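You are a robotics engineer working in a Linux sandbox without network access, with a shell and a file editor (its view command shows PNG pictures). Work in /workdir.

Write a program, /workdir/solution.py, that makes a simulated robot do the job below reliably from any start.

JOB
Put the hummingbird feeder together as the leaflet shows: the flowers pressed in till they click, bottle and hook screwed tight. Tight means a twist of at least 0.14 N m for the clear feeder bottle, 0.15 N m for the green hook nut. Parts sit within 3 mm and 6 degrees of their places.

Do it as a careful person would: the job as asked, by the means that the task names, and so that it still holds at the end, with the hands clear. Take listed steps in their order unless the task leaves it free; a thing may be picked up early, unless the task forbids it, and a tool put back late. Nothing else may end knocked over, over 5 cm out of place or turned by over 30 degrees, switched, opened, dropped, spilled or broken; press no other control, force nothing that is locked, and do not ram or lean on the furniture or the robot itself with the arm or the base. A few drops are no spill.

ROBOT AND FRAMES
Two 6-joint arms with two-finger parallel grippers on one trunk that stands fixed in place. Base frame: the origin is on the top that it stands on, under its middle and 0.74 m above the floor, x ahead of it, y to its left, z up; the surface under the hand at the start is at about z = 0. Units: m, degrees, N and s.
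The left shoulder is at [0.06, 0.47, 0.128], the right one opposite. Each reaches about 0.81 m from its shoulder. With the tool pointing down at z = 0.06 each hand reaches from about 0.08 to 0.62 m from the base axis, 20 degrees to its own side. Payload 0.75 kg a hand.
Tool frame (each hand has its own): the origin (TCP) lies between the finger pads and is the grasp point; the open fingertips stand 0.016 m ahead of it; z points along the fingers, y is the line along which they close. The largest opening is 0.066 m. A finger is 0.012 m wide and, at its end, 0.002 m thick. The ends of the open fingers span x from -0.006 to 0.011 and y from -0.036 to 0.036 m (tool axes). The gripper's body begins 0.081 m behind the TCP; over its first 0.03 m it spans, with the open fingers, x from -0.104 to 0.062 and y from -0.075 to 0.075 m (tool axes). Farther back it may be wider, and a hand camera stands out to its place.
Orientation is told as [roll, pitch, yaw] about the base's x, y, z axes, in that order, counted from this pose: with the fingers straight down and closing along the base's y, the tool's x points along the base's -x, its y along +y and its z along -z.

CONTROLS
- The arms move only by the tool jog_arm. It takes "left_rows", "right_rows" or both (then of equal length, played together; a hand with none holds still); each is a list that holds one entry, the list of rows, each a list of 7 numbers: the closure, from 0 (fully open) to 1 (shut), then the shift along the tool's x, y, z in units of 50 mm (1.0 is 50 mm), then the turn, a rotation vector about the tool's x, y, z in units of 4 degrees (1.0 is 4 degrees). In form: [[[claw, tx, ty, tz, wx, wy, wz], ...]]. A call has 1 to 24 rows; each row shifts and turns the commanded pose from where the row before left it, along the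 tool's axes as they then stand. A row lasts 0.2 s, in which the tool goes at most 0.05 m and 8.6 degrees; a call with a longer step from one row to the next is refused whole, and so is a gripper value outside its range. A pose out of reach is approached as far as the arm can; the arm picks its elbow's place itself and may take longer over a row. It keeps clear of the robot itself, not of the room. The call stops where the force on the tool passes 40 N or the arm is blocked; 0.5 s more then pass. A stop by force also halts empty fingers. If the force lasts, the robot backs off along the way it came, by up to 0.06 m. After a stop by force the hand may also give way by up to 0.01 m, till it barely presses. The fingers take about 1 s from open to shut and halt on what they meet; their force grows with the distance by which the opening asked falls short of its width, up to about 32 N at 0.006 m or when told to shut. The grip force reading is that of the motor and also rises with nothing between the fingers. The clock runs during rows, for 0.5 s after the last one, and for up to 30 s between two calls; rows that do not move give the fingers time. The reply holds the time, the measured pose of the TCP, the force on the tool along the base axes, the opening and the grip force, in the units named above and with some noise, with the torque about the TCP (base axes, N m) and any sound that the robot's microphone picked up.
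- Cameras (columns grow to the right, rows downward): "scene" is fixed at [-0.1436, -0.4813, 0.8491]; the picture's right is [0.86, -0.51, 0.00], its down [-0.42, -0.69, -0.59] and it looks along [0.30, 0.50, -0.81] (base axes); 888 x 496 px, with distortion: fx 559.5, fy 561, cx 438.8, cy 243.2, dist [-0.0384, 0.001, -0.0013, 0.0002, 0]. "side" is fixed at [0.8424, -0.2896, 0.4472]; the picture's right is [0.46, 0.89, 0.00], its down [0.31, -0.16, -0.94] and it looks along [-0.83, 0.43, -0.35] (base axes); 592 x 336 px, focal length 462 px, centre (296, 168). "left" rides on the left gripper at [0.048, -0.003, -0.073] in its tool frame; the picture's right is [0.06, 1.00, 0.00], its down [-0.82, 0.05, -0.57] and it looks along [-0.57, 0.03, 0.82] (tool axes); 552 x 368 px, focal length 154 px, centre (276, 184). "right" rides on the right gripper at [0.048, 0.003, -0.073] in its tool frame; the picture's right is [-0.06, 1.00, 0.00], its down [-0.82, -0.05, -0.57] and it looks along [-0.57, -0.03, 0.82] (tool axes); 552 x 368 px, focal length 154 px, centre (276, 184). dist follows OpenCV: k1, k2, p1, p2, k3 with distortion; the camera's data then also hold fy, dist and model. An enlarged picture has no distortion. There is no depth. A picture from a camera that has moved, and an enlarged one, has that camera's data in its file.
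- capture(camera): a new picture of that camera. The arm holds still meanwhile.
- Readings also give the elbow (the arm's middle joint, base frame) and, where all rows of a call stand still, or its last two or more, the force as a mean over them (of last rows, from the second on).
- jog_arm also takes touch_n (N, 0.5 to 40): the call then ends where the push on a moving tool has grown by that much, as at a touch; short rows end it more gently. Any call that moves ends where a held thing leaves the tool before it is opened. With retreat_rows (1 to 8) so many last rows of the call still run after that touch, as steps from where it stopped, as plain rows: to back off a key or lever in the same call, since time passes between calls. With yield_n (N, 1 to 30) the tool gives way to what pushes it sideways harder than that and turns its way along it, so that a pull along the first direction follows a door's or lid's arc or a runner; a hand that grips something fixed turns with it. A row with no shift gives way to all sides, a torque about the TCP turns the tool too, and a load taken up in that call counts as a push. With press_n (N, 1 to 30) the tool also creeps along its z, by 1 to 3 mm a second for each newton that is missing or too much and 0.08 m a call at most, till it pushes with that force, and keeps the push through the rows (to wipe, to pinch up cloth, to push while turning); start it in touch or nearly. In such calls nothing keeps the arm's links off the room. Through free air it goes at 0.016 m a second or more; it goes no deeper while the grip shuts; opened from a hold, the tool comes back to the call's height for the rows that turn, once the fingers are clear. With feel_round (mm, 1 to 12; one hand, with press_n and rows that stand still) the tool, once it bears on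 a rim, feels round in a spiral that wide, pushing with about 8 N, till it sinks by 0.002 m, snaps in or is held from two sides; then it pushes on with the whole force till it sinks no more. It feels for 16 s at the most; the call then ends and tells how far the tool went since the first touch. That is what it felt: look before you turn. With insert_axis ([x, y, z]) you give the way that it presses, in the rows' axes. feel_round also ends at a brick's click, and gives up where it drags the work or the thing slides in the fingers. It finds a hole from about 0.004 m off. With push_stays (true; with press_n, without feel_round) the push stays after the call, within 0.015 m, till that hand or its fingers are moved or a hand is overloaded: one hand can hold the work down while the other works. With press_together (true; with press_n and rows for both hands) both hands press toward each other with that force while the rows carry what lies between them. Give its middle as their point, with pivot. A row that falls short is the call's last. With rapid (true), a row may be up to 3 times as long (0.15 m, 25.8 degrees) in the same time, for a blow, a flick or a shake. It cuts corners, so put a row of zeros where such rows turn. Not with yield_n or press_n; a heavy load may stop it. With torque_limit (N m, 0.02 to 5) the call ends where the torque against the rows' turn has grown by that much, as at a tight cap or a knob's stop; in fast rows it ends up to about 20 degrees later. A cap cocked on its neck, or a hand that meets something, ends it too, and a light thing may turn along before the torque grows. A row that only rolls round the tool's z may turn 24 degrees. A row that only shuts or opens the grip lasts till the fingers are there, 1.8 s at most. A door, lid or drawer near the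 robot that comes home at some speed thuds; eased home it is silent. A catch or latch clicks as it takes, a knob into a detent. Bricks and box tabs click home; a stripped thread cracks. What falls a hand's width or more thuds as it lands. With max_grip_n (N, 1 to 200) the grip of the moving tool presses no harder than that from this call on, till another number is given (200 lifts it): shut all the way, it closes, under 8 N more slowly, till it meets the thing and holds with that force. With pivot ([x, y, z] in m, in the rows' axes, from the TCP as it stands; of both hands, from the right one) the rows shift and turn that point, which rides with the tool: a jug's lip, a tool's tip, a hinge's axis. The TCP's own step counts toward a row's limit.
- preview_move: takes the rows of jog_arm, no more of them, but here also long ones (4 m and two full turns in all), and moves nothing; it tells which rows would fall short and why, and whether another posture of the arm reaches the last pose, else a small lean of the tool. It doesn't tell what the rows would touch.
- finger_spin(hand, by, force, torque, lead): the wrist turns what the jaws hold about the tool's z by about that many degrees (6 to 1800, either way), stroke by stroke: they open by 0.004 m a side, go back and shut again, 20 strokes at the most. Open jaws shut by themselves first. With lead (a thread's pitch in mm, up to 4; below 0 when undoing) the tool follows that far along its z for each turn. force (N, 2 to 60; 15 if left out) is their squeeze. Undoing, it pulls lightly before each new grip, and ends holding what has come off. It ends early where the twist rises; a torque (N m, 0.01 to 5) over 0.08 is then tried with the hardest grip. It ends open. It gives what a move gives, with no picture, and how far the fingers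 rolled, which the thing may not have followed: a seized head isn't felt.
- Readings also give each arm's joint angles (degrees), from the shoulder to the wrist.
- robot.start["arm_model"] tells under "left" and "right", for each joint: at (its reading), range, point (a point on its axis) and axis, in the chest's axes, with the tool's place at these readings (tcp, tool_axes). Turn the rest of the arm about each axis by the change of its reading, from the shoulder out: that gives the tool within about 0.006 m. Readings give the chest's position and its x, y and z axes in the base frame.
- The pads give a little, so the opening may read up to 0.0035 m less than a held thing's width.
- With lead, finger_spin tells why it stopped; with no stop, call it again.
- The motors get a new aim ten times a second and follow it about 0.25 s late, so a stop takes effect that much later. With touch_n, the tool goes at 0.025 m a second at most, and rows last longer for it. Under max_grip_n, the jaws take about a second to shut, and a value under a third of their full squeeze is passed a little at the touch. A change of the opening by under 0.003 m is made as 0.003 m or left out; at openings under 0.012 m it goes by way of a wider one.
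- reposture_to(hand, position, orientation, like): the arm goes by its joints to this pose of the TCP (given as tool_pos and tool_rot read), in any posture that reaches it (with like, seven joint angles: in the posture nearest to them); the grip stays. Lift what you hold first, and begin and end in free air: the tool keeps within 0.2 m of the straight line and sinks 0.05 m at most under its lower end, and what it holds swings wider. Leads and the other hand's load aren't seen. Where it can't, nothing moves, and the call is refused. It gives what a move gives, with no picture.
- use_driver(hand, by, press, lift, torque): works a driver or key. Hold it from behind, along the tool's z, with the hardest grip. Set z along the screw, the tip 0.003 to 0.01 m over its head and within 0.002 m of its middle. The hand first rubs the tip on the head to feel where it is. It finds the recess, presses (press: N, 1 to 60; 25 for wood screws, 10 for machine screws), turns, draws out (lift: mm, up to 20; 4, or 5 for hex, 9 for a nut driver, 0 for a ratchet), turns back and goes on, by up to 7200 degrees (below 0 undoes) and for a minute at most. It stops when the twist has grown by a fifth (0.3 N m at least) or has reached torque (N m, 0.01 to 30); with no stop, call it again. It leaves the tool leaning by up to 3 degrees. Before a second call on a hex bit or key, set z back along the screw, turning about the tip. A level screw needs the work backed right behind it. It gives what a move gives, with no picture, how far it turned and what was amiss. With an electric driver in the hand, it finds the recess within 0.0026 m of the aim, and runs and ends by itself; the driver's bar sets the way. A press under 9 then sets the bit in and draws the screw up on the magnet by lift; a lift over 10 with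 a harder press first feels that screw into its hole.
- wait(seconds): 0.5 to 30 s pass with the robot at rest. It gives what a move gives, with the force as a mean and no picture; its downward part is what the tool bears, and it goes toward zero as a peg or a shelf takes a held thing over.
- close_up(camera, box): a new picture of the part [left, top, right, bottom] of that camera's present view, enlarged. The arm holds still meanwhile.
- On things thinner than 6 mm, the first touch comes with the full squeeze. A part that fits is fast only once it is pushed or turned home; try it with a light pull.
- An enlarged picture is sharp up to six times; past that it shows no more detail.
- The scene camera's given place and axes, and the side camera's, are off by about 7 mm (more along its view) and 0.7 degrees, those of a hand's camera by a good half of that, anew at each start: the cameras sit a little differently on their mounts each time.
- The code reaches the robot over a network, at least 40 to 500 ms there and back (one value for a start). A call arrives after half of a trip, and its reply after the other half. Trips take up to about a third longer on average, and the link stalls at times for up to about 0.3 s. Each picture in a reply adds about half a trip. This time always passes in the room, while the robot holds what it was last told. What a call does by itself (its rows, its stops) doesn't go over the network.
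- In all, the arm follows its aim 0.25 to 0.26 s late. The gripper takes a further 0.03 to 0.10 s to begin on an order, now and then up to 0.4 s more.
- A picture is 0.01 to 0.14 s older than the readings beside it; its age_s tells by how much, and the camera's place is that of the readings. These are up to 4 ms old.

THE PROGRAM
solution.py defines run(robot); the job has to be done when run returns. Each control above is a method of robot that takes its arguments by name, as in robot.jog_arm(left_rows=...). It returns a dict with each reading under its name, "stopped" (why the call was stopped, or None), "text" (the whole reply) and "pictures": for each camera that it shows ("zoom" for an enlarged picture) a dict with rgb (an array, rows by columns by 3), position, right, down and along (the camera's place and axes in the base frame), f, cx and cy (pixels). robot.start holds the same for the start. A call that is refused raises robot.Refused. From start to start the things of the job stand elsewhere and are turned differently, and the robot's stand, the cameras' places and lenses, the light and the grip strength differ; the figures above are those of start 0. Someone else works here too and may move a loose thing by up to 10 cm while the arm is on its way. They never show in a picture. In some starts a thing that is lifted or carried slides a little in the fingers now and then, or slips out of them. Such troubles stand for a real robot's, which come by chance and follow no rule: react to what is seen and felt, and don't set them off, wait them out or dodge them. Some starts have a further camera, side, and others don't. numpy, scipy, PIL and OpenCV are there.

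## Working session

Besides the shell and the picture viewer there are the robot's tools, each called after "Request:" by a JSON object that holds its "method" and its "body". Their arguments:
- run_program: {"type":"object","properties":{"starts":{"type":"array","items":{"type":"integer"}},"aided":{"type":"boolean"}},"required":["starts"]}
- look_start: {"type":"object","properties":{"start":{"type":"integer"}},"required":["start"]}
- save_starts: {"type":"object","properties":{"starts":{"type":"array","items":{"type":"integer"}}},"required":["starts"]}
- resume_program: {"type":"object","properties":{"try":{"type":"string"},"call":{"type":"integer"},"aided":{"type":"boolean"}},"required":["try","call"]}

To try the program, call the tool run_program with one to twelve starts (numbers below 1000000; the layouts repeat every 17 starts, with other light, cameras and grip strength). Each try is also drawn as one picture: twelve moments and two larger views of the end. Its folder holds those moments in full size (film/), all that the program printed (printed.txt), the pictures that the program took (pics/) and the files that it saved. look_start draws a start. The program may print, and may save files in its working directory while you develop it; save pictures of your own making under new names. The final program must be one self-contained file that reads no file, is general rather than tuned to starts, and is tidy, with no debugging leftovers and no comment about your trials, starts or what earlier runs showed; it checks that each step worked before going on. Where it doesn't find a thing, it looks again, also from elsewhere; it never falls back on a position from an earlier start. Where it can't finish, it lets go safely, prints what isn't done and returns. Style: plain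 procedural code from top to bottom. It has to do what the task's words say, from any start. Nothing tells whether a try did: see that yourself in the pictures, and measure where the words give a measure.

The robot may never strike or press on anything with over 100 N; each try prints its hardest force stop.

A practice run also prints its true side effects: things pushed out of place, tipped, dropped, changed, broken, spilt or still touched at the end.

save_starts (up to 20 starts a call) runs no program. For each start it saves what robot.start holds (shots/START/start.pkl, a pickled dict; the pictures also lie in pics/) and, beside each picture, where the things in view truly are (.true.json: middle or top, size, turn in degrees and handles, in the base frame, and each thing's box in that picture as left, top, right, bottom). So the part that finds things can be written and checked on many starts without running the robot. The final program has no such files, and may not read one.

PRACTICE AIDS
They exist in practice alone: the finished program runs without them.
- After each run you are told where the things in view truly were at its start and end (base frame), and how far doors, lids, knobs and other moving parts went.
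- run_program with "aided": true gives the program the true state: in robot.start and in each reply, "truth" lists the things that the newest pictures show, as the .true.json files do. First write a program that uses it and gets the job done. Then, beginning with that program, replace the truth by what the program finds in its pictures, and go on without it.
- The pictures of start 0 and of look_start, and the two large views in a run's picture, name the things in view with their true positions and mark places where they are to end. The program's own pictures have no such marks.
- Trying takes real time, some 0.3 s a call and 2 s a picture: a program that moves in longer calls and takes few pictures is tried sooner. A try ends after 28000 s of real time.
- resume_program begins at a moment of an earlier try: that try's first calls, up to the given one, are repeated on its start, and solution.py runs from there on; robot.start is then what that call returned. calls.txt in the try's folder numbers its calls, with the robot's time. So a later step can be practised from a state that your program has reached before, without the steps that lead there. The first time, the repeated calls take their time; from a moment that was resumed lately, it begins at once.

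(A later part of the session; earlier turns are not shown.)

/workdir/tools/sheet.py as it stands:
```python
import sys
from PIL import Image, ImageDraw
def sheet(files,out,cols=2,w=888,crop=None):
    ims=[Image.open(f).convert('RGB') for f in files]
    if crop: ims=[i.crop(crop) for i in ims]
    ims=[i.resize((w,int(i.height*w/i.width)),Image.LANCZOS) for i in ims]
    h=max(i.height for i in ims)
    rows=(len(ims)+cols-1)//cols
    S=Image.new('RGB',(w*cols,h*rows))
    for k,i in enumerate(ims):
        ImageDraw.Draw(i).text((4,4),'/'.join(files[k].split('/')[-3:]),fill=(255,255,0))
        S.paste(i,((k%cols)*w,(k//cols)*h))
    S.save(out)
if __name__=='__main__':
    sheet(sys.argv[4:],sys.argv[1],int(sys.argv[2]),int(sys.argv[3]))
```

Request:
{"method": "run_program", "body": {"starts": [1], "aided": true}}

```text
start 1: the program ran to its end; ended at 56 s after 64 calls; force stops 0; side effects: none; picture: runs/004_start1/film.png
truly, at the start (base frame, m): red feeder dish middle [0.168, -0.068, 0.02], turned -108.0 degrees; green perch ring middle [0.031, 0.204, 0.006], turned -67.0 degrees; red feeder roof middle [0.225, 0.152, 0.017], turned -92.0 degrees; yellow feeder flower middle [0.076, -0.194, 0.019], turned -93.0 degrees; yellow feeder flower middle [0.072, -0.254, 0.019], turned -93.0 degrees; yellow feeder flower middle [0.135, -0.197, 0.019], turned -93.0 degrees; yellow feeder flower middle [0.132, -0.257, 0.019], turned -93.0 degrees; clear feeder bottle middle [0.098, -0.324, 0.086], turned -93.0 degrees; green hook nut middle [0.271, -0.21, 0.026], turned -69.0 degrees; leaflet middle [0.413, 0.161, 0.133], turned -86.0 degrees; drying board middle [0.102, -0.259, 0.009], turned -93.0 degrees
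truly, at the end (base frame, m): red feeder dish middle [0.168, -0.068, 0.02], turned -108.0 degrees; green perch ring middle [0.031, 0.204, 0.006], turned -67.0 degrees; red feeder roof middle [0.225, 0.152, 0.017], turned -92.0 degrees; yellow feeder flower middle [0.076, -0.194, 0.019], turned -93.0 degrees; yellow feeder flower middle [0.072, -0.254, 0.019], turned -93.0 degrees; yellow feeder flower middle [0.135, -0.197, 0.019], turned -93.0 degrees; yellow feeder flower middle [0.132, -0.257, 0.019], turned -93.0 degrees; clear feeder bottle middle [0.098, -0.324, 0.086], turned -93.0 degrees; green hook nut middle [0.271, -0.21, 0.026], turned -69.0 degrees; drying board middle [0.102, -0.259, 0.009], turned -93.0 degrees; leaflet middle [0.413, 0.161, 0.133], turned -86.0 degrees
.07, 0.04, 0.0] w 0.066 0.1 None [] [75.1, 16.2, 0.0, 97.2, -0.9, 67.0, 75.6]
 t 53.5 cmd [ 0.168 -0.068  0.08 ] [0. 0. 0.] got [0.1694, -0.0692, 0.0796] [-0.3, -0.7, -0.1] F [0.2, 1.2, 1.9] [-0.1, 0.01, 0.0] w 0.026 0.0 None [] [75.1, 16.2, 0.0, 97.4, -0.8, 66.5, 75.5]
 t 55.0 cmd [ 0.168 -0.068  0.08 ] [0. 0. 0.] got [0.1698, -0.0695, 0.0793] [-0.4, -0.8, 0.0] F [-0.7, -0.6, 0.9] [0.01, 0.03, -0.03] w 0.0 25.9 None [] [75.1, 16.2, 0.0, 97.5, -0.9, 66.5, 75.5]
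{'stopped': None, 'text': 'right hand would fall short: row 1 (row 1: joint 6 at its end (1 is at the shoulder); short by 0.002 m and 140.0 degrees; another posture of the arm reaches the last pose)', 'right hand would fall short': 'row 1 (row 1: joint 6 at its end (1 is at the shoulder); short by 0.002 m and 140.0 degrees; another posture of the arm reaches the last pose)', 'truth': [{'name': 'red feeder dish', 'centre': [0.168, -0.068, 0.02], 'size': [0.116, 0.116, 0.04], 'yaw': -108.0, 'tilt': 0, 'foot_top_z': [0.0, 0.04]}, {'name': 'green perch ring', 'centre': [0.031, 0.204, 0.006], 'size': [0.165, 0.165, 0.015], 'yaw': -67.0, 'tilt': 0, 'foot_top_z': [-0.001, 0.014]}, {'name': 'red feeder roof', 'centre': [0.225, 0.152, 0.017], 'size': [0.124, 0.122, 0.034], 'yaw': -92.0, 'tilt': 0, 'foot_top_z': [0.0, 0.034]}, {'name': 'yellow feeder flower', 'centre': [0.076, -0.194, 0.019], 'size': [0.026, 0.027, 0.017], 'yaw': -93.0, 'tilt': 0, 'foot_top_z': [0.01, 0.027]}, {'name': 'yellow feeder flower', 'centre': [0.072, -0.254, 0.019], 'size': [0.026, 0.027, 0.017], 'yaw': -93.0, 'tilt': 0, 'foot_top_z': [0.01, 0.027]}, {'name': 'yellow feeder flower', 'centre': [0.135, -0.197, 0.019], 'size': [0.026, 0.027, 0.017], 'yaw': -93.0, 'tilt': 0, 'foot_top_z': [0.01, 0.027]}, {'name': 'yellow feeder flower', 'centre': [0.132, -0.257, 0.019], 'size': [0.026, 0.027, 0.017], 'yaw': -93.0, 'tilt': 0, 'foot_top_z': [0.01, 0.027]}, {'name': 'clear feeder bottle', 'centre': [0.098, -0.324, 0.086], 'size': [0.052, 0.052, 0.16], 'yaw': -93.0, 'tilt': 0, 'foot_top_z': [0.006, 0.166]}, {'name': 'green hook nut', 'centre': [0.271, -0.21, 0.026], 'size': [0.028, 0.025, 0.052], 'yaw': -69.0, 'tilt': 0, 'foot_top_z': [0.0, 0.052]}, {'name': 'drying board', 'centre': [0.102, -0.259, 0.009], 'size':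 [0.19, 0.11, 0.018], 'yaw': -93.0, 'tilt': 0, 'foot_top_z': [0.0, 0.018]}, {'name': 'leaflet', 'centre': [0.413, 0.161, 0.133], 'size': [0.42, 0.193, 0.265], 'yaw': -86.0, 'tilt': 0, 'foot_top_z': [0.0, 0.265]}], 'pictures': {}}
```

```bash
cd /workdir; cut -c1-200 runs/004_start1/printed.txt | head -100 | sed 's/None \[\].*//'; ls runs/004_start1/pics; head -5 runs/004_start1/calls.txt
```

```text
zero t 0.8 cmd [ 0.2966 -0.4423  0.2823] [-0.2  0.5  0. ] got [0.2966, -0.4423, 0.2823] [-0.2, 0.5, 0.0] F [1.1, 0.5, 1.1] [0.03, -0.01, 0.0] w 0.066 0.1 
zero t 1.8 cmd [ 0.2966 -0.4423  0.2823] [-0.2  0.5  0. ] got [0.2965, -0.4423, 0.2823] [-0.2, 0.5, 0.0] F [0.7, -0.5, 0.0] [0.03, 0.04, -0.02] w 0.066 0.0 
zero t 2.8 cmd [ 0.2966 -0.4423  0.2823] [-0.2  0.5  0. ] got [0.2965, -0.4423, 0.2822] [-0.2, 0.5, 0.0] F [0.3, -0.3, 0.6] [0.04, 0.0, 0.03] w 0.066 0.0 
clock: 2.8
left_tool_pos: [0.3966, 0.4697, 0.2767]
left_tool_rot: [0.1, 0.9, 0.0]
left_ft_force: [-1.0, 0.8, -0.7]
left_mean force: [-0.83, 0.04, -0.06]
left_moment: [0.0, -0.08, 0.0]
left_width: 0.066
left_grasp_force: 0.1
left_joint angles: [0.1, -3.1, 0.0, 84.4, -0.1, 99.7, 0.1]
left_elbow: [0.1029, 0.47, 0.4309]
right_tool_pos: [0.2965, -0.4423, 0.2822]
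right_tool_rot: [-0.2, 0.5, 0.0]
right_ft_force: [0.3, -0.3, 0.6]
right_mean force: [0.65, -0.12, 0.29]
right_moment: [0.04, 0.0, 0.03]
right_width: 0.066
right_grasp_force: 0.0
right_joint angles: [6.8, -21.6, 0.0, 101.4, -0.1, 100.8, 6.7]
right_elbow: [0.0051, -0.4771, 0.429]
right joints allow a turn about the tool's z of: [160.0, -180.0]
chest position: [0.0001, 0.0, 0.1278]
chest axes: [[1.0, 0.0, 0.0], [0.0, 1.0, 0.0], [0.0, 0.0, 1.0]]
 t 6.3 cmd [ 0.168 -0.068  0.25 ] [0. 0. 0.] got [0.168, -0.0701, 0.2451] [-0.8, -0.4, 0.0] F [-0.5, -3.8, -2.6] [0.09, -0.01, 0.0] w 0.066 0.0 
 t 8.0 cmd [ 0.168 -0.068  0.12 ] [0. 0. 0.] got [0.1691, -0.0697, 0.1213] [-0.4, -0.7, 0.0] F [0.0, 1.0, 1.8] [-0.06, 0.02, 0.0] w 0.066 0.1 
taken dict_keys(['stopped', 'text', 'taken', 'truth', 'pictures'])
zero t 9.1 cmd [ 0.168 -0.068  0.12 ] [0. 0. 0.] got [0.1689, -0.0698, 0.1208] [-0.4, -0.7, 0.0] F [0.0, -0.3, 1.3] [-0.08, 0.05, 0.02] w 0.066 0.1 
zero t 10.0 cmd [ 0.168 -0.068  0.12 ] [0. 0. 0.] got [0.1689, -0.0699, 0.1205] [-0.5, -0.7, 0.0] F [0.5, 0.3, 1.2] [-0.08, 0.02, -0.05] w 0.066 0.1 
x+ t 10.9 cmd [ 0.169 -0.068  0.12 ] [0. 0. 0.] got [0.1689, -0.07, 0.1203] [-0.5, -0.7, 0.0] F [0.2, 0.0, 2.0] [-0.09, 0.1, -0.01] w 0.066 0.0 
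x+ t 11.8 cmd [ 0.17  -0.068  0.12 ] [0. 0. 0.] got [0.1693, -0.0701, 0.119] [-0.6, -0.7, 0.0] F [-1.1, -0.8, 0.0] [-0.01, 0.06, 0.02] w 0.066 0.0 
x+ t 12.7 cmd [ 0.171 -0.068  0.12 ] [0. 0. 0.] got [0.1703, -0.0704, 0.1178] [-0.8, -0.6, -0.2] F [-0.9, -2.0, 0.5] [-0.05, 0.03, 0.01] w 0.066 0.2 
x+ t 13.6 cmd [ 0.172 -0.068  0.12 ] [0. 0. 0.] got [0.1718, -0.0706, 0.118] [-0.8, -0.6, -0.1] F [0.1, -1.0, -0.5] [0.0, 0.02, -0.02] w 0.066 0.0 
x+ t 14.5 cmd [ 0.173 -0.068  0.12 ] [0. 0. 0.] got [0.1726, -0.0709, 0.1178] [-0.8, -0.6, -0.1] F [-0.8, -2.3, 0.6] [0.01, 0.03, 0.0] w 0.066 0.1 
x+ t 15.4 cmd [ 0.174 -0.068  0.12 ] [0. 0. 0.] got [0.1736, -0.0711, 0.1175] [-0.8, -0.6, -0.1] F [-1.1, -1.5, -0.2] [0.02, 0.0, -0.01] w 0.066 0.1 
x- t 16.3 cmd [ 0.173 -0.068  0.12 ] [0. 0. 0.] got [0.1737, -0.071, 0.1174] [-0.8, -0.6, -0.1] F [-0.8, -2.3, 0.1] [0.0, 0.01, 0.01] w 0.066 0.0 
x- t 17.2 cmd [ 0.172 -0.068  0.12 ] [0. 0. 0.] got [0.1738, -0.071, 0.1174] [-0.8, -0.6, -0.1] F [-0.2, -1.9, 0.2] [-0.03, 0.04, 0.01] w 0.066 0.1 
x- t 18.1 cmd [ 0.171 -0.068  0.12 ] [0. 0. 0.] got [0.1738, -0.0709, 0.1174] [-0.8, -0.6, -0.1] F [-0.9, -2.0, -0.2] [-0.01, 0.0, -0.04] w 0.066 0.1 
x- t 19.0 cmd [ 0.17  -0.068  0.12 ] [0. 0. 0.] got [0.1725, -0.0706, 0.1173] [-0.8, -0.6, -0.1] F [-0.2, -1.5, 0.5] [-0.03, 0.01, -0.02] w 0.066 0.0 
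x- t 19.9 cmd [ 0.169 -0.068  0.12 ] [0. 0. 0.] got [0.1722, -0.0706, 0.1172] [-0.8, -0.6, -0.2] F [-0.1, 0.2, 0.5] [0.0, 0.04, 0.02] w 0.066 0.1 
x- t 20.8 cmd [ 0.168 -0.068  0.12 ] [0. 0. 0.] got [0.1703, -0.0702, 0.1171] [-0.8, -0.6, -0.2] F [-0.2, 1.7, 0.0] [-0.03, 0.04, 0.01] w 0.066 0.0 
x- t 21.7 cmd [ 0.167 -0.068  0.12 ] [0. 0. 0.] got [0.1701, -0.0702, 0.117] [-0.9, -0.6, -0.2] F [1.1, 0.1, 0.9] [-0.05, 0.06, -0.02] w 0.066 0.0 
x- t 22.6 cmd [ 0.166 -0.068  0.12 ] [0. 0. 0.] got [0.1682, -0.0696, 0.1169] [-0.9, -0.6, -0.2] F [-0.3, 0.4, 1.1] [-0.1, 0.01, 0.01] w 0.066 0.0 
x- t 23.5 cmd [ 0.165 -0.068  0.12 ] [0. 0. 0.] got [0.1677, -0.0697, 0.1167] [-0.9, -0.6, -0.2] F [0.7, 1.5, 1.0] [-0.09, 0.04, 0.01] w 0.066 0.0 
y+ t 24.4 cmd [ 0.168 -0.067  0.12 ] [0. 0. 0.] got [0.1676, -0.0697, 0.1166] [-0.9, -0.6, -0.2] F [-0.1, -1.1, 0.4] [0.05, 0.02, -0.02] w 0.066 0.0 
y+ t 25.3 cmd [ 0.168 -0.066  0.12 ] [0. 0. 0.] got [0.1678, -0.0697, 0.1166] [-0.9, -0.6, -0.2] F [-1.1, -2.4, 0.5] [0.06, 0.0, -0.02] w 0.066 0.0 
y+ t 26.2 cmd [ 0.168 -0.065  0.12 ] [0. 0. 0.] got [0.1683, -0.0685, 0.1166] [-0.9, -0.6, -0.2] F [-1.6, -3.8, -1.0] [0.07, 0.03, 0.03] w 0.066 0.0 
y+ t 27.1 cmd [ 0.168 -0.064  0.12 ] [0. 0. 0.] got [0.1688, -0.0672, 0.1155] [-0.9, -0.6, -0.2] F [-1.1, -3.7, -2.0] [0.07, 0.02, -0.01] w 0.066 0.0 
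y+ t 28.0 cmd [ 0.168 -0.063  0.12 ] [0. 0. 0.] got [0.1688, -0.0665, 0.1157] [-0.9, -0.7, -0.2] F [-0.4, -3.8, -1.0] [0.04, -0.01, 0.0] w 0.066 0.0 
y+ t 28.9 cmd [ 0.168 -0.062  0.12 ] [0. 0. 0.] got [0.1691, -0.0657, 0.1166] [-0.8, -0.7, -0.2] F [-1.3, -3.5, -0.7] [0.07, 0.01, 0.01] w 0.066 0.1 
y- t 29.8 cmd [ 0.168 -0.063  0.12 ] [0. 0. 0.] got [0.1691, -0.0656, 0.1166] [-0.8, -0.7, -0.2] F [0.0, -2.1, -0.4] [0.11, 0.01, 0.02] w 0.066 0.0 
y- t 30.7 cmd [ 0.168 -0.064  0.12 ] [0. 0. 0.] got [0.1691, -0.0655, 0.1167] [-0.8, -0.7, -0.2] F [-0.3, 0.6, -0.3] [0.03, 0.03, -0.01] w 0.066 0.0 
y- t 31.6 cmd [ 0.168 -0.065  0.12 ] [0. 0. 0.] got [0.1691, -0.0656, 0.1165] [-0.9, -0.7, -0.2] F [1.6, 1.8, 0.4] [-0.04, 0.03, 0.04] w 0.066 0.1 
y- t 32.5 cmd [ 0.168 -0.066  0.12 ] [0. 0. 0.] got [0.1689, -0.0661, 0.1159] [-1.0, -0.6, -0.2] F [1.1, 2.0, 0.9] [-0.09, 0.0, 0.0] w 0.066 0.0 
y- t 33.3 cmd [ 0.168 -0.067  0.12 ] [0. 0. 0.] got [0.1686, -0.0674, 0.1145] [-1.2, -0.6, -0.2] F [0.1, 3.2, 0.1] [-0.1, 0.03, -0.01] w 0.066 0.0 
y- t 34.2 cmd [ 0.168 -0.068  0.12 ] [0. 0. 0.] got [0.1685, -0.0685, 0.1135] [-1.4, -0.5, -0.2] F [-0.5, 3.4, 0.2] [-0.07, 0.04, -0.01] w 0.066 0.0 
y- t 35.1 cmd [ 0.168 -0.069  0.12 ] [0. 0. 0.] got [0.1684, -0.07, 0.1119] [-1.6, -0.5, -0.1] F [0.9, 4.0, 0.0] [-0.09, 0.04, 0.0] w 0.066 0.1 
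y- t 36.0 cmd [ 0.168 -0.07   0.12 ] [0. 0. 0.] got [0.1687, -0.0703, 0.1111] [-1.6, -0.5, -0.2] F [0.3, 3.4, -0.3] [-0.08, 0.05, -0.01] w 0.066 0.0 
y- t 37.0 cmd [ 0.168 -0.071  0.12 ] [0. 0. 0.] got [0.1683, -0.0715, 0.11] [-1.8, -0.4, -0.2] F [0.4, 4.9, -0.4] [-0.08, 0.02, 0.0] w 0.066 0.1 
z+ t 37.8 cmd [ 0.168 -0.068  0.122] [0. 0. 0.] got [0.1683, -0.0718, 0.1102] [-1.9, -0.4, -0.2] F [-0.5, -1.3, -1.6] [0.07, -0.05, -0.02] w 0.066 0.0 
z+ t 38.7 cmd [ 0.168 -0.068  0.124] [0. 0. 0.] got [0.1684, -0.0717, 0.1117] [-2.0, -0.4, -0.2] F [0.5, -0.2, -1.7] [0.11, -0.03, 0.02] w 0.066 0.0 
z+ t 39.6 cmd [ 0.168 -0.068  0.126] [0. 0. 0.] got [0.1682, -0.0723, 0.1125] [-2.1, -0.3, -0.2] F [-0.5, 1.0, -2.2] [0.11, -0.01, -0.01] w 0.066 0.0 
z+ t 40.5 cmd [ 0.168 -0.068  0.128] [0. 0. 0.] got [0.1679, -0.0724, 0.1138] [-2.2, -0.3, -0.2] F [-1.1, 1.3, -1.3] [0.09, -0.03, -0.01] w 0.066 0.0 
z+ t 41.4 cmd [ 0.168 -0.068  0.13 ] [0. 0. 0.] got [0.1684, -0.0717, 0.116] [-2.2, -0.3, -0.2] F [0.2, 1.3, -2.3] [0.11, -0.05, -0.06] w 0.066 0.0 
z+ t 42.3 cmd [ 0.168 -0.068  0.132] [0. 0. 0.] got [0.1684, -0.0715, 0.1177] [-2.3, -0.3, -0.2] F [0.2, 1.2, -1.6] [0.12, -0.01, 0.0] w 0.066 0.1 
z- t 43.2 cmd [ 0.168 -0.068  0.13 ] [0. 0. 0.] got [0.1684, -0.0714, 0.118] [-2.2, -0.3, -0.2] F [0.8, 2.3, -0.7] [-0.06, 0.03, -0.01] w 0.066 0.1 
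z- t 44.1 cmd [ 0.168 -0.068  0.128] [0. 0. 0.] got [0.1687, -0.0703, 0.1182] [-1.9, -0.4, -0.2] F [0.1, 3.2, 0.1] [-0.06, -0.01, 0.01] w 0.066 0.0 
z- t 45.0 cmd [ 0.168 -0.068  0.126] [0. 0. 0.] got [0.169, -0.0697, 0.1183] [-1.6, -0.5, -0.2] F [0.9, 2.3, 0.1] [-0.08, 0.05, 0.0] w 0.066 0.0 
z- t 45.9 cmd [ 0.168 -0.068  0.124] [0. 0. 0.] got [0.169, -0.0693, 0.1173] [-1.4, -0.5, -0.2] F [1.2, 3.5, 0.2] [-0.11, 0.04, 0.02] w 0.066 0.2 
z- t 46.8 cmd [ 0.168 -0.068  0.122] [0. 0. 0.] got [0.1692, -0.0689, 0.1167] [-1.2, -0.6, -0.2] F [-0.1, 2.0, 1.0] [-0.07, 0.07, -0.03] w 0.066 0.0 
z- t 47.6 cmd [ 0.168 -0.068  0.12 ] [0. 0. 0.] got [0.1692, -0.0692, 0.1153] [-1.2, -0.6, -0.2] F [0.8, 2.1, 0.7] [-0.1, 0.04, 0.0] w 0.066 0.0 
z- t 48.5 cmd [ 0.168 -0.068  0.118] [0. 0. 0.] got [0.1693, -0.0687, 0.1143] [-1.0, -0.6, -0.2] F [1.2, 1.1, 0.6] [-0.13, 0.04, -0.01] w 0.066 0.1 
z- t 49.4 cmd [ 0.168 -0.068  0.116] [0. 0. 0.] got [0.1692, -0.0691, 0.1125] [-1.0, -0.6, -0.2] F [0.2, 2.3, 0.8] [-0.11, 0.03, -0.03] w 0.066 0.1 
z- t 50.3 cmd [ 0.168 -0.068  0.114] [0. 0. 0.] got [0.1693, -0.0689, 0.112] [-0.9, -0.7, -0.2] F [0.0, 1.6, 1.2] [-0.06, 0.04, -0.01] w 0.066 0.1 
 t 51.4 cmd [ 0.168 -0.068  0.08 ] [0. 0. 0.] got [0.1693, -0.0695, 0.0811] [-0.5, -0.7, -0.1] F [0.4, 1.1, 1.8] [-0.07, 0.04, 0.0] w 0.066 0.1 
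 t 53.5 cmd [ 0.168 -0.068  0.08 ] [0. 0. 0.] got [0.1694, -0.0692, 0.0796] [-0.3, -0.7, -0.1] F [0.2, 1.2, 1.9] [-0.1, 0.01, 0.0] w 0.026 0.0 
 t 55.0 cmd [ 0.168 -0.068  0.08 ] [0. 0. 0.] got [0.1698, -0.0695, 0.0793] [-0.4, -0.8, 0.0] F [-0.7, -0.6, 0.9] [0.01, 0.03, -0.03] w 0.0 25.9 
{'stopped': None, 'text': 'right hand would fall short: row 1 (row 1: joint 6 at its end (1 is at the shoulder); short by 0.002 m and 140.0 degrees; another posture of the arm reaches the last pose)',
000_left.json
000_left.png
000_right.json
000_right.png
000_scene.json
000_scene.png
000_side.json
000_side.png
007_right.json
007_right.png
064_right.json
064_right.png
065_zoom.json
065_zoom.png
067_right.json
067_right.png
070_right.json
070_right.png
071_zoom.json
071_zoom.png
072_side.json
072_side.png
073_scene.json
073_scene.png
1 0.8 s jog_arm
2 1.8 s jog_arm
3 2.8 s jog_arm
4 6.3 s jog_arm
5 8.0 s jog_arm
```

```bash
cd /workdir; R=runs/004_start1/pics; python3 tools/sheet.py pics/a.png 3 592 $R/007_right.png $R/064_right.png $R/065_zoom.png $R/067_right.png $R/070_right.png $R/071_zoom.png $R/072_side.png $R/073_scene.png; cat $R/065_zoom.json $R/071_zoom.json; python3 -c "
from PIL import Image
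print(Image.open('$R/065_zoom.png').size)"
```

```text
{"position": [0.1202, -0.0667, 0.1522], "right": [0.0614, 0.9981, -0.0065], "down": [0.8092, -0.046, 0.5857], "along": [0.5843, -0.0412, -0.8104], "f": 284.4, "cx": 276.0, "cy": 301.8, "age_s": 0.051}{"position": [0.1206, -0.0666, 0.1512], "right": [0.0598, 0.9982, -0.005], "down": [0.8087, -0.0455, 0.5864], "along": [0.5851, -0.0392, -0.8099], "f": 710.9, "cx": 276.0, "cy": 340.4, "age_s": 0.029}(552, 368)
```

View /workdir/pics/a.png

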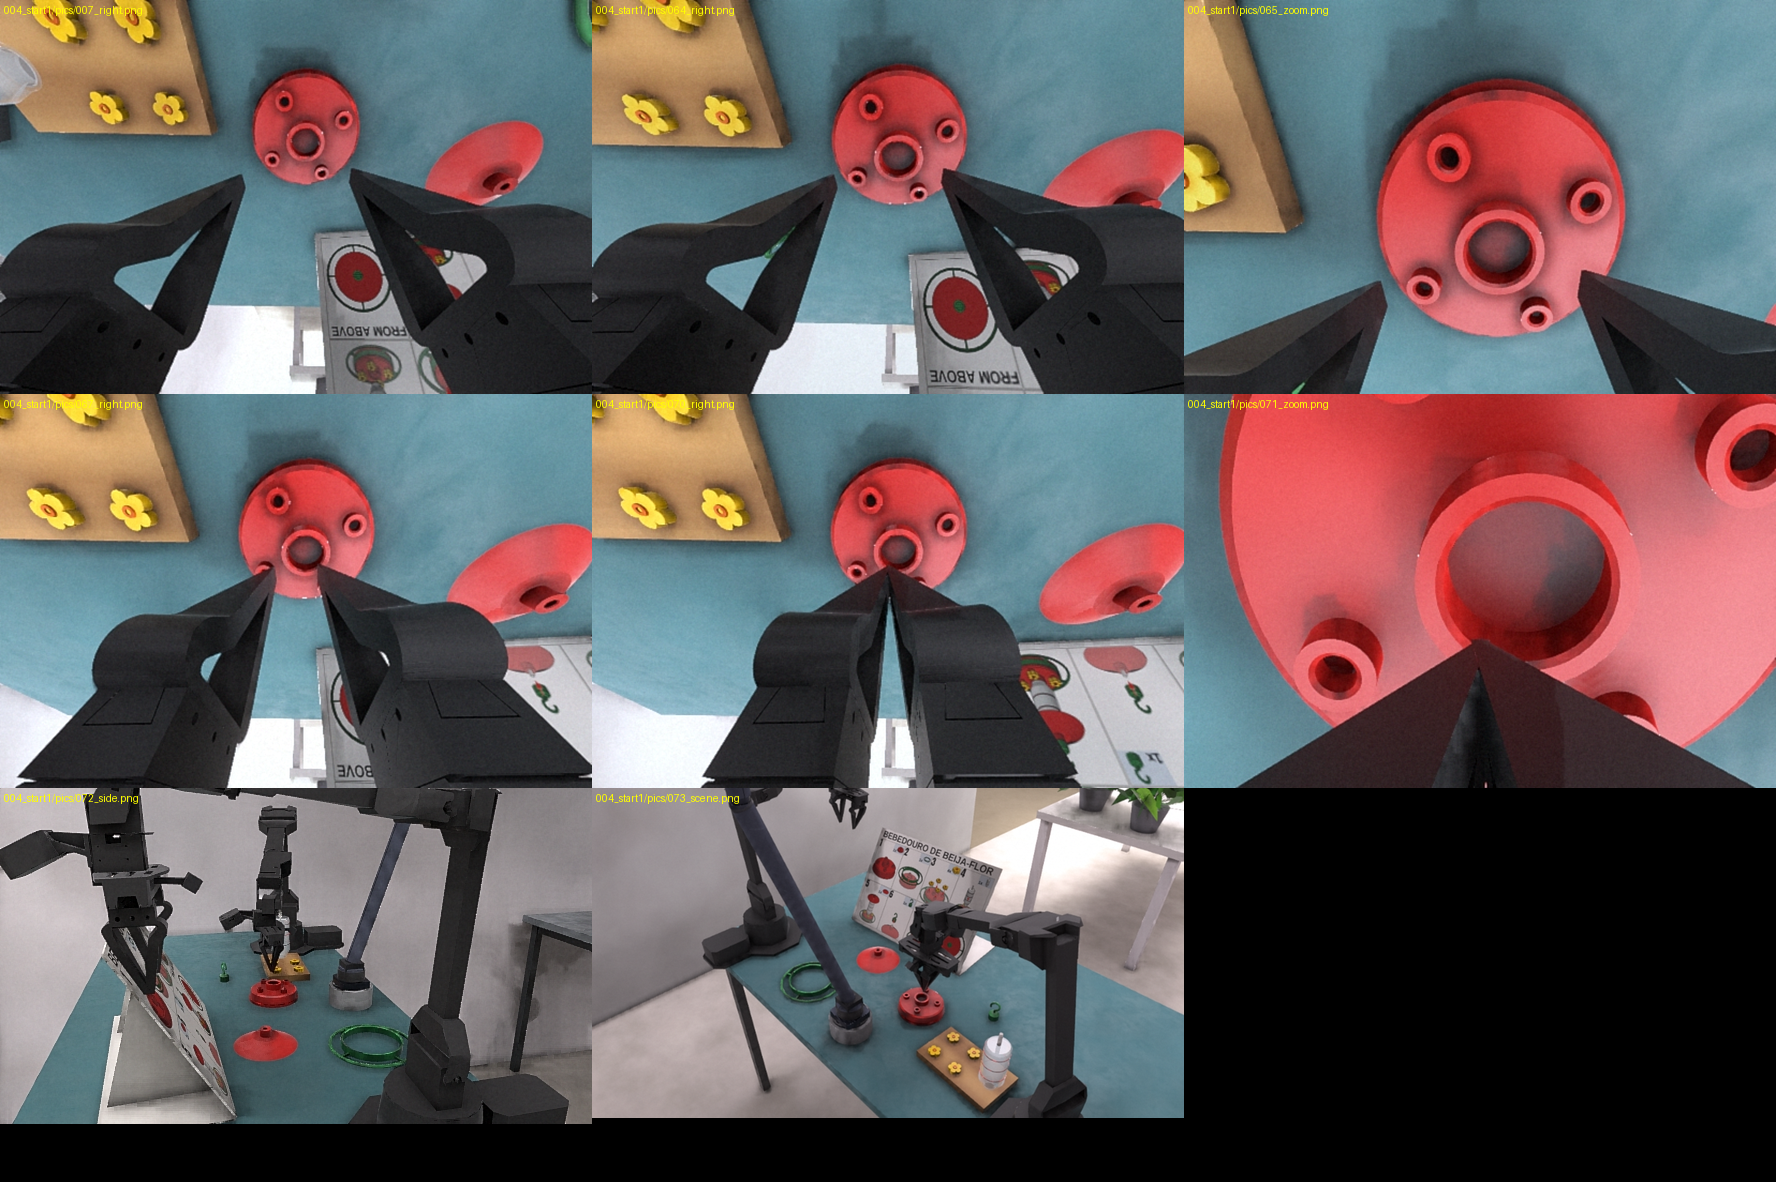

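```bash
cd /workdir; cat > tools/kin.py <<'EOF'
import numpy as np, pickle, time
from scipy.spatial.transform import Rotation as Rot
R0=np.diag([-1.,1,-1])
J6=[0,1,3,4,5,6]
def rot_of(rpy): return Rot.from_euler('xyz',rpy,degrees=True).as_matrix()@R0
def rpy_of(R): return Rot.from_matrix(R@R0).as_euler('xyz',degrees=True)
def rv(v): return Rot.from_rotvec(v).as_matrix()
def lg(R): return Rot.from_matrix(R).as_rotvec()
def fk(start,h,q):
    m=start['arm_model'][h]; C=np.array(start['chest axes']).T; c=np.array(start['chest position'])
    R=C.copy(); t=c.copy(); ax=[];pt=[]
    for k,j in enumerate(J6):
        a=np.array(m['axis'][j]);a/=np.linalg.norm(a);p=np.array(m['point'][j])
        ax.append(R@a);pt.append(R@p+t)
        Q=rv(a*np.radians(q[k]-m['at'][j])); t=t+R@(p-Q@p); R=R@Q
    P=R@np.array(m['tcp'])+t; A=Rot.from_matrix(R@np.array(m['tool_axes']).T).as_matrix()
    J=np.array([np.r_[np.cross(a,P-p),a] for a,p in zip(ax,pt)]).T
    return P,A,J
def ik(start,h,p,R,q):
    q=np.array(q,float)
    for i in range(40):
        P,A,J=fk(start,h,q); e=np.r_[p-P,lg(R@A.T)]
        d=np.degrees(np.linalg.solve(J.T@J+1e-7*np.eye(6),J.T@e)); q+=d*min(1,15/max(1e-9,abs(d).max()))
        if abs(d).max()<1e-4: break
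    return q
def rows_to(p,R,p1,R1,claw,step=0.03,ang=6):
    w=Rot.from_matrix(R.T@R1).as_rotvec(degrees=True)
    n=int(max(1,np.ceil(np.linalg.norm(p1-p)/step),np.ceil(np.linalg.norm(w)/ang)))
    rows=[];Rk=R.copy();dR=Rot.from_rotvec(w/n,degrees=True).as_matrix()
    for k in range(n):
        rows.append([claw]+list(Rk.T@(p1-p)/n/0.05)+list(w/n/4)); Rk=Rk@dR
    return [[float(x) for x in r] for r in rows]
EOF
cat tools/kin.py - > solution.py <<'EOF'
def run(robot):
    s=robot.start; LOG=[]
    cmd={h:(np.array(s[h+'_tool_pos']),rot_of([0,0,0])) for h in('left','right')}
    def go(h,p,R,claw=0,tag='',still=0,**kw):
        rows=rows_to(*cmd[h],np.array(p),R,claw)+[[claw,0,0,0,0,0,0]]*still
        for i in range(0,len(rows),24):
            r=robot.jog_arm(**{h+'_rows':[rows[i:i+24]]},**kw)
        cmd[h]=(np.array(p),R); LOG.append((h,tag,cmd[h],{k:v for k,v in r.items() if k!='pictures'})); return r
    h='right'
    r=go(h,[0.2,-0.1,0.25],rot_of([0,0,0]))
    r=go(h,[0.2,-0.1,0.14],rot_of([0,0,0]))
    q0=ik(s,h,*cmd[h],np.array(r[h+'_joint angles'])[J6])
    for j in range(6):
        amp=[0.4,0.6,0.6,1,1,1][j]
        for k in [2,4,3,2,1,0,-1,-2,-4,-3,-2,-1,0,1,2,0]:
            q=q0.copy();q[j]+=k*amp
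            P,A,_=fk(s,h,q); go(h,P,A,tag=f'j{j}')
    go(h,[0.25,-0.3,0.14],rot_of([0,0,0]),claw=1)
    go(h,[0.27,-0.3,0.04],rot_of([0,0,0]),claw=1)
    for k in range(1,14):
        r=go(h,[0.27,-0.3,0.04-0.008*k],rot_of([0,0,0]),claw=1,tag='press',still=2)
        if r['stopped']: break
    go(h,[0.27,-0.3,0.1],rot_of([0,0,0]),claw=1,tag='up')
    pickle.dump(({k:v for k,v in s.items() if k!='pictures'},LOG),open('log.pkl','wb'))
EOF
```

```text
(no output)
```

Request:
{"method": "run_program", "body": {"starts": [0,7,9]}}

```text
start 0: the program ran to its end; ended at 133 s after 106 calls; force stops 1, the hardest at 60 N; side effects: none; picture: runs/005_start0/film.png
truly, at the start (base frame, m): red feeder dish middle [0.17, 0.014, 0.02], turned -99.0 degrees; green perch ring middle [0.043, 0.22, 0.006], turned -77.0 degrees; red feeder roof middle [0.229, 0.209, 0.017], turned -92.0 degrees; yellow feeder flower middle [0.016, -0.122, 0.019], turned -85.0 degrees; yellow feeder flower middle [0.021, -0.182, 0.019], turned -85.0 degrees; yellow feeder flower middle [0.075, -0.117, 0.019], turned -85.0 degrees; yellow feeder flower middle [0.08, -0.177, 0.019], turned -85.0 degrees; clear feeder bottle middle [0.057, -0.248, 0.086], turned -85.0 degrees; green hook nut middle [0.15, -0.093, 0.026], turned -113.0 degrees; leaflet middle [0.449, 0.256, 0.133], turned -80.0 degrees; drying board middle [0.051, -0.183, 0.009], turned -85.0 degrees
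truly, at the end (base frame, m): red feeder dish middle [0.17, 0.014, 0.02], turned -99.0 degrees; green perch ring middle [0.043, 0.22, 0.006], turned -77.0 degrees; red feeder roof middle [0.229, 0.209, 0.017], turned -92.0 degrees; yellow feeder flower middle [0.016, -0.122, 0.019], turned -85.0 degrees; yellow feeder flower middle [0.021, -0.182, 0.019], turned -85.0 degrees; yellow feeder flower middle [0.075, -0.117, 0.019], turned -85.0 degrees; yellow feeder flower middle [0.08, -0.177, 0.019], turned -85.0 degrees; clear feeder bottle middle [0.057, -0.248, 0.086], turned -85.0 degrees; green hook nut middle [0.15, -0.093, 0.026], turned -113.0 degrees; leaflet middle [0.449, 0.256, 0.133], turned -80.0 degrees; drying board middle [0.051, -0.183, 0.009], turned -85.0 degrees

start 7: the program ran to its end; ended at 112 s after 106 calls; force stops 1, the hardest at 48 N; side effects: none; picture: runs/005_start7/film.png
truly, at the start (base frame, m): red feeder dish middle [0.145, 0.016, 0.02], turned -103.0 degrees; green perch ring middle [0.039, 0.25, 0.006], turned -67.0 degrees; red feeder roof middle [0.225, 0.282, 0.017], turned -91.0 degrees; yellow feeder flower middle [0.016, -0.136, 0.019], turned -83.0 degrees; yellow feeder flower middle [0.023, -0.196, 0.019], turned -83.0 degrees; yellow feeder flower middle [0.075, -0.129, 0.019], turned -83.0 degrees; yellow feeder flower middle [0.083, -0.188, 0.019], turned -83.0 degrees; clear feeder bottle middle [0.061, -0.261, 0.086], turned -83.0 degrees; green hook nut middle [0.207, -0.096, 0.026], turned -121.0 degrees; leaflet middle [0.429, 0.174, 0.133], turned -98.0 degrees; drying board middle [0.053, -0.196, 0.009], turned -83.0 degrees
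truly, at the end (base frame, m): red feeder dish middle [0.145, 0.016, 0.02], turned -103.0 degrees; green perch ring middle [0.039, 0.25, 0.006], turned -67.0 degrees; red feeder roof middle [0.225, 0.282, 0.017], turned -91.0 degrees; yellow feeder flower middle [0.016, -0.136, 0.019], turned -83.0 degrees; yellow feeder flower middle [0.023, -0.196, 0.019], turned -83.0 degrees; yellow feeder flower middle [0.075, -0.129, 0.019], turned -83.0 degrees; yellow feeder flower middle [0.083, -0.188, 0.019], turned -83.0 degrees; clear feeder bottle middle [0.061, -0.261, 0.086], turned -83.0 degrees; green hook nut middle [0.207, -0.096, 0.026], turned -121.0 degrees; leaflet middle [0.429, 0.174, 0.133], turned -98.0 degrees; drying board middle [0.053, -0.196, 0.009], turned -83.0 degrees

start 9: the program ran to its end; ended at 86 s after 106 calls; force stops 1, the hardest at 65 N; side effects: none; picture: runs/005_start9/film.png
truly, at the start (base frame, m): red feeder dish middle [0.142, 0.041, 0.02], turned -97.0 degrees; green perch ring middle [0.027, 0.248, 0.006], turned -72.0 degrees; red feeder roof middle [0.241, 0.213, 0.017], turned -104.0 degrees; yellow feeder flower middle [0.02, -0.097, 0.019], turned -94.0 degrees; yellow feeder flower middle [0.015, -0.157, 0.019], turned -94.0 degrees; yellow feeder flower middle [0.08, -0.101, 0.019], turned -94.0 degrees; yellow feeder flower middle [0.075, -0.161, 0.019], turned -94.0 degrees; clear feeder bottle middle [0.04, -0.228, 0.086], turned -94.0 degrees; green hook nut middle [0.22, -0.141, 0.026], turned -67.0 degrees; leaflet middle [0.492, 0.186, 0.133], turned -92.0 degrees; drying board middle [0.045, -0.163, 0.009], turned -94.0 degrees
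truly, at the end (base frame, m): red feeder dish middle [0.142, 0.041, 0.02], turned -97.0 degrees; green perch ring middle [0.027, 0.248, 0.006], turned -72.0 degrees; red feeder roof middle [0.241, 0.213, 0.017], turned -104.0 degrees; yellow feeder flower middle [0.02, -0.097, 0.019], turned -94.0 degrees; yellow feeder flower middle [0.015, -0.157, 0.019], turned -94.0 degrees; yellow feeder flower middle [0.08, -0.101, 0.019], turned -94.0 degrees; yellow feeder flower middle [0.075, -0.161, 0.019], turned -94.0 degrees; clear feeder bottle middle [0.04, -0.228, 0.086], turned -94.0 degrees; green hook nut middle [0.22, -0.141, 0.026], turned -67.0 degrees; leaflet middle [0.492, 0.186, 0.133], turned -92.0 degrees; drying board middle [0.045, -0.163, 0.009], turned -94.0 degrees
```

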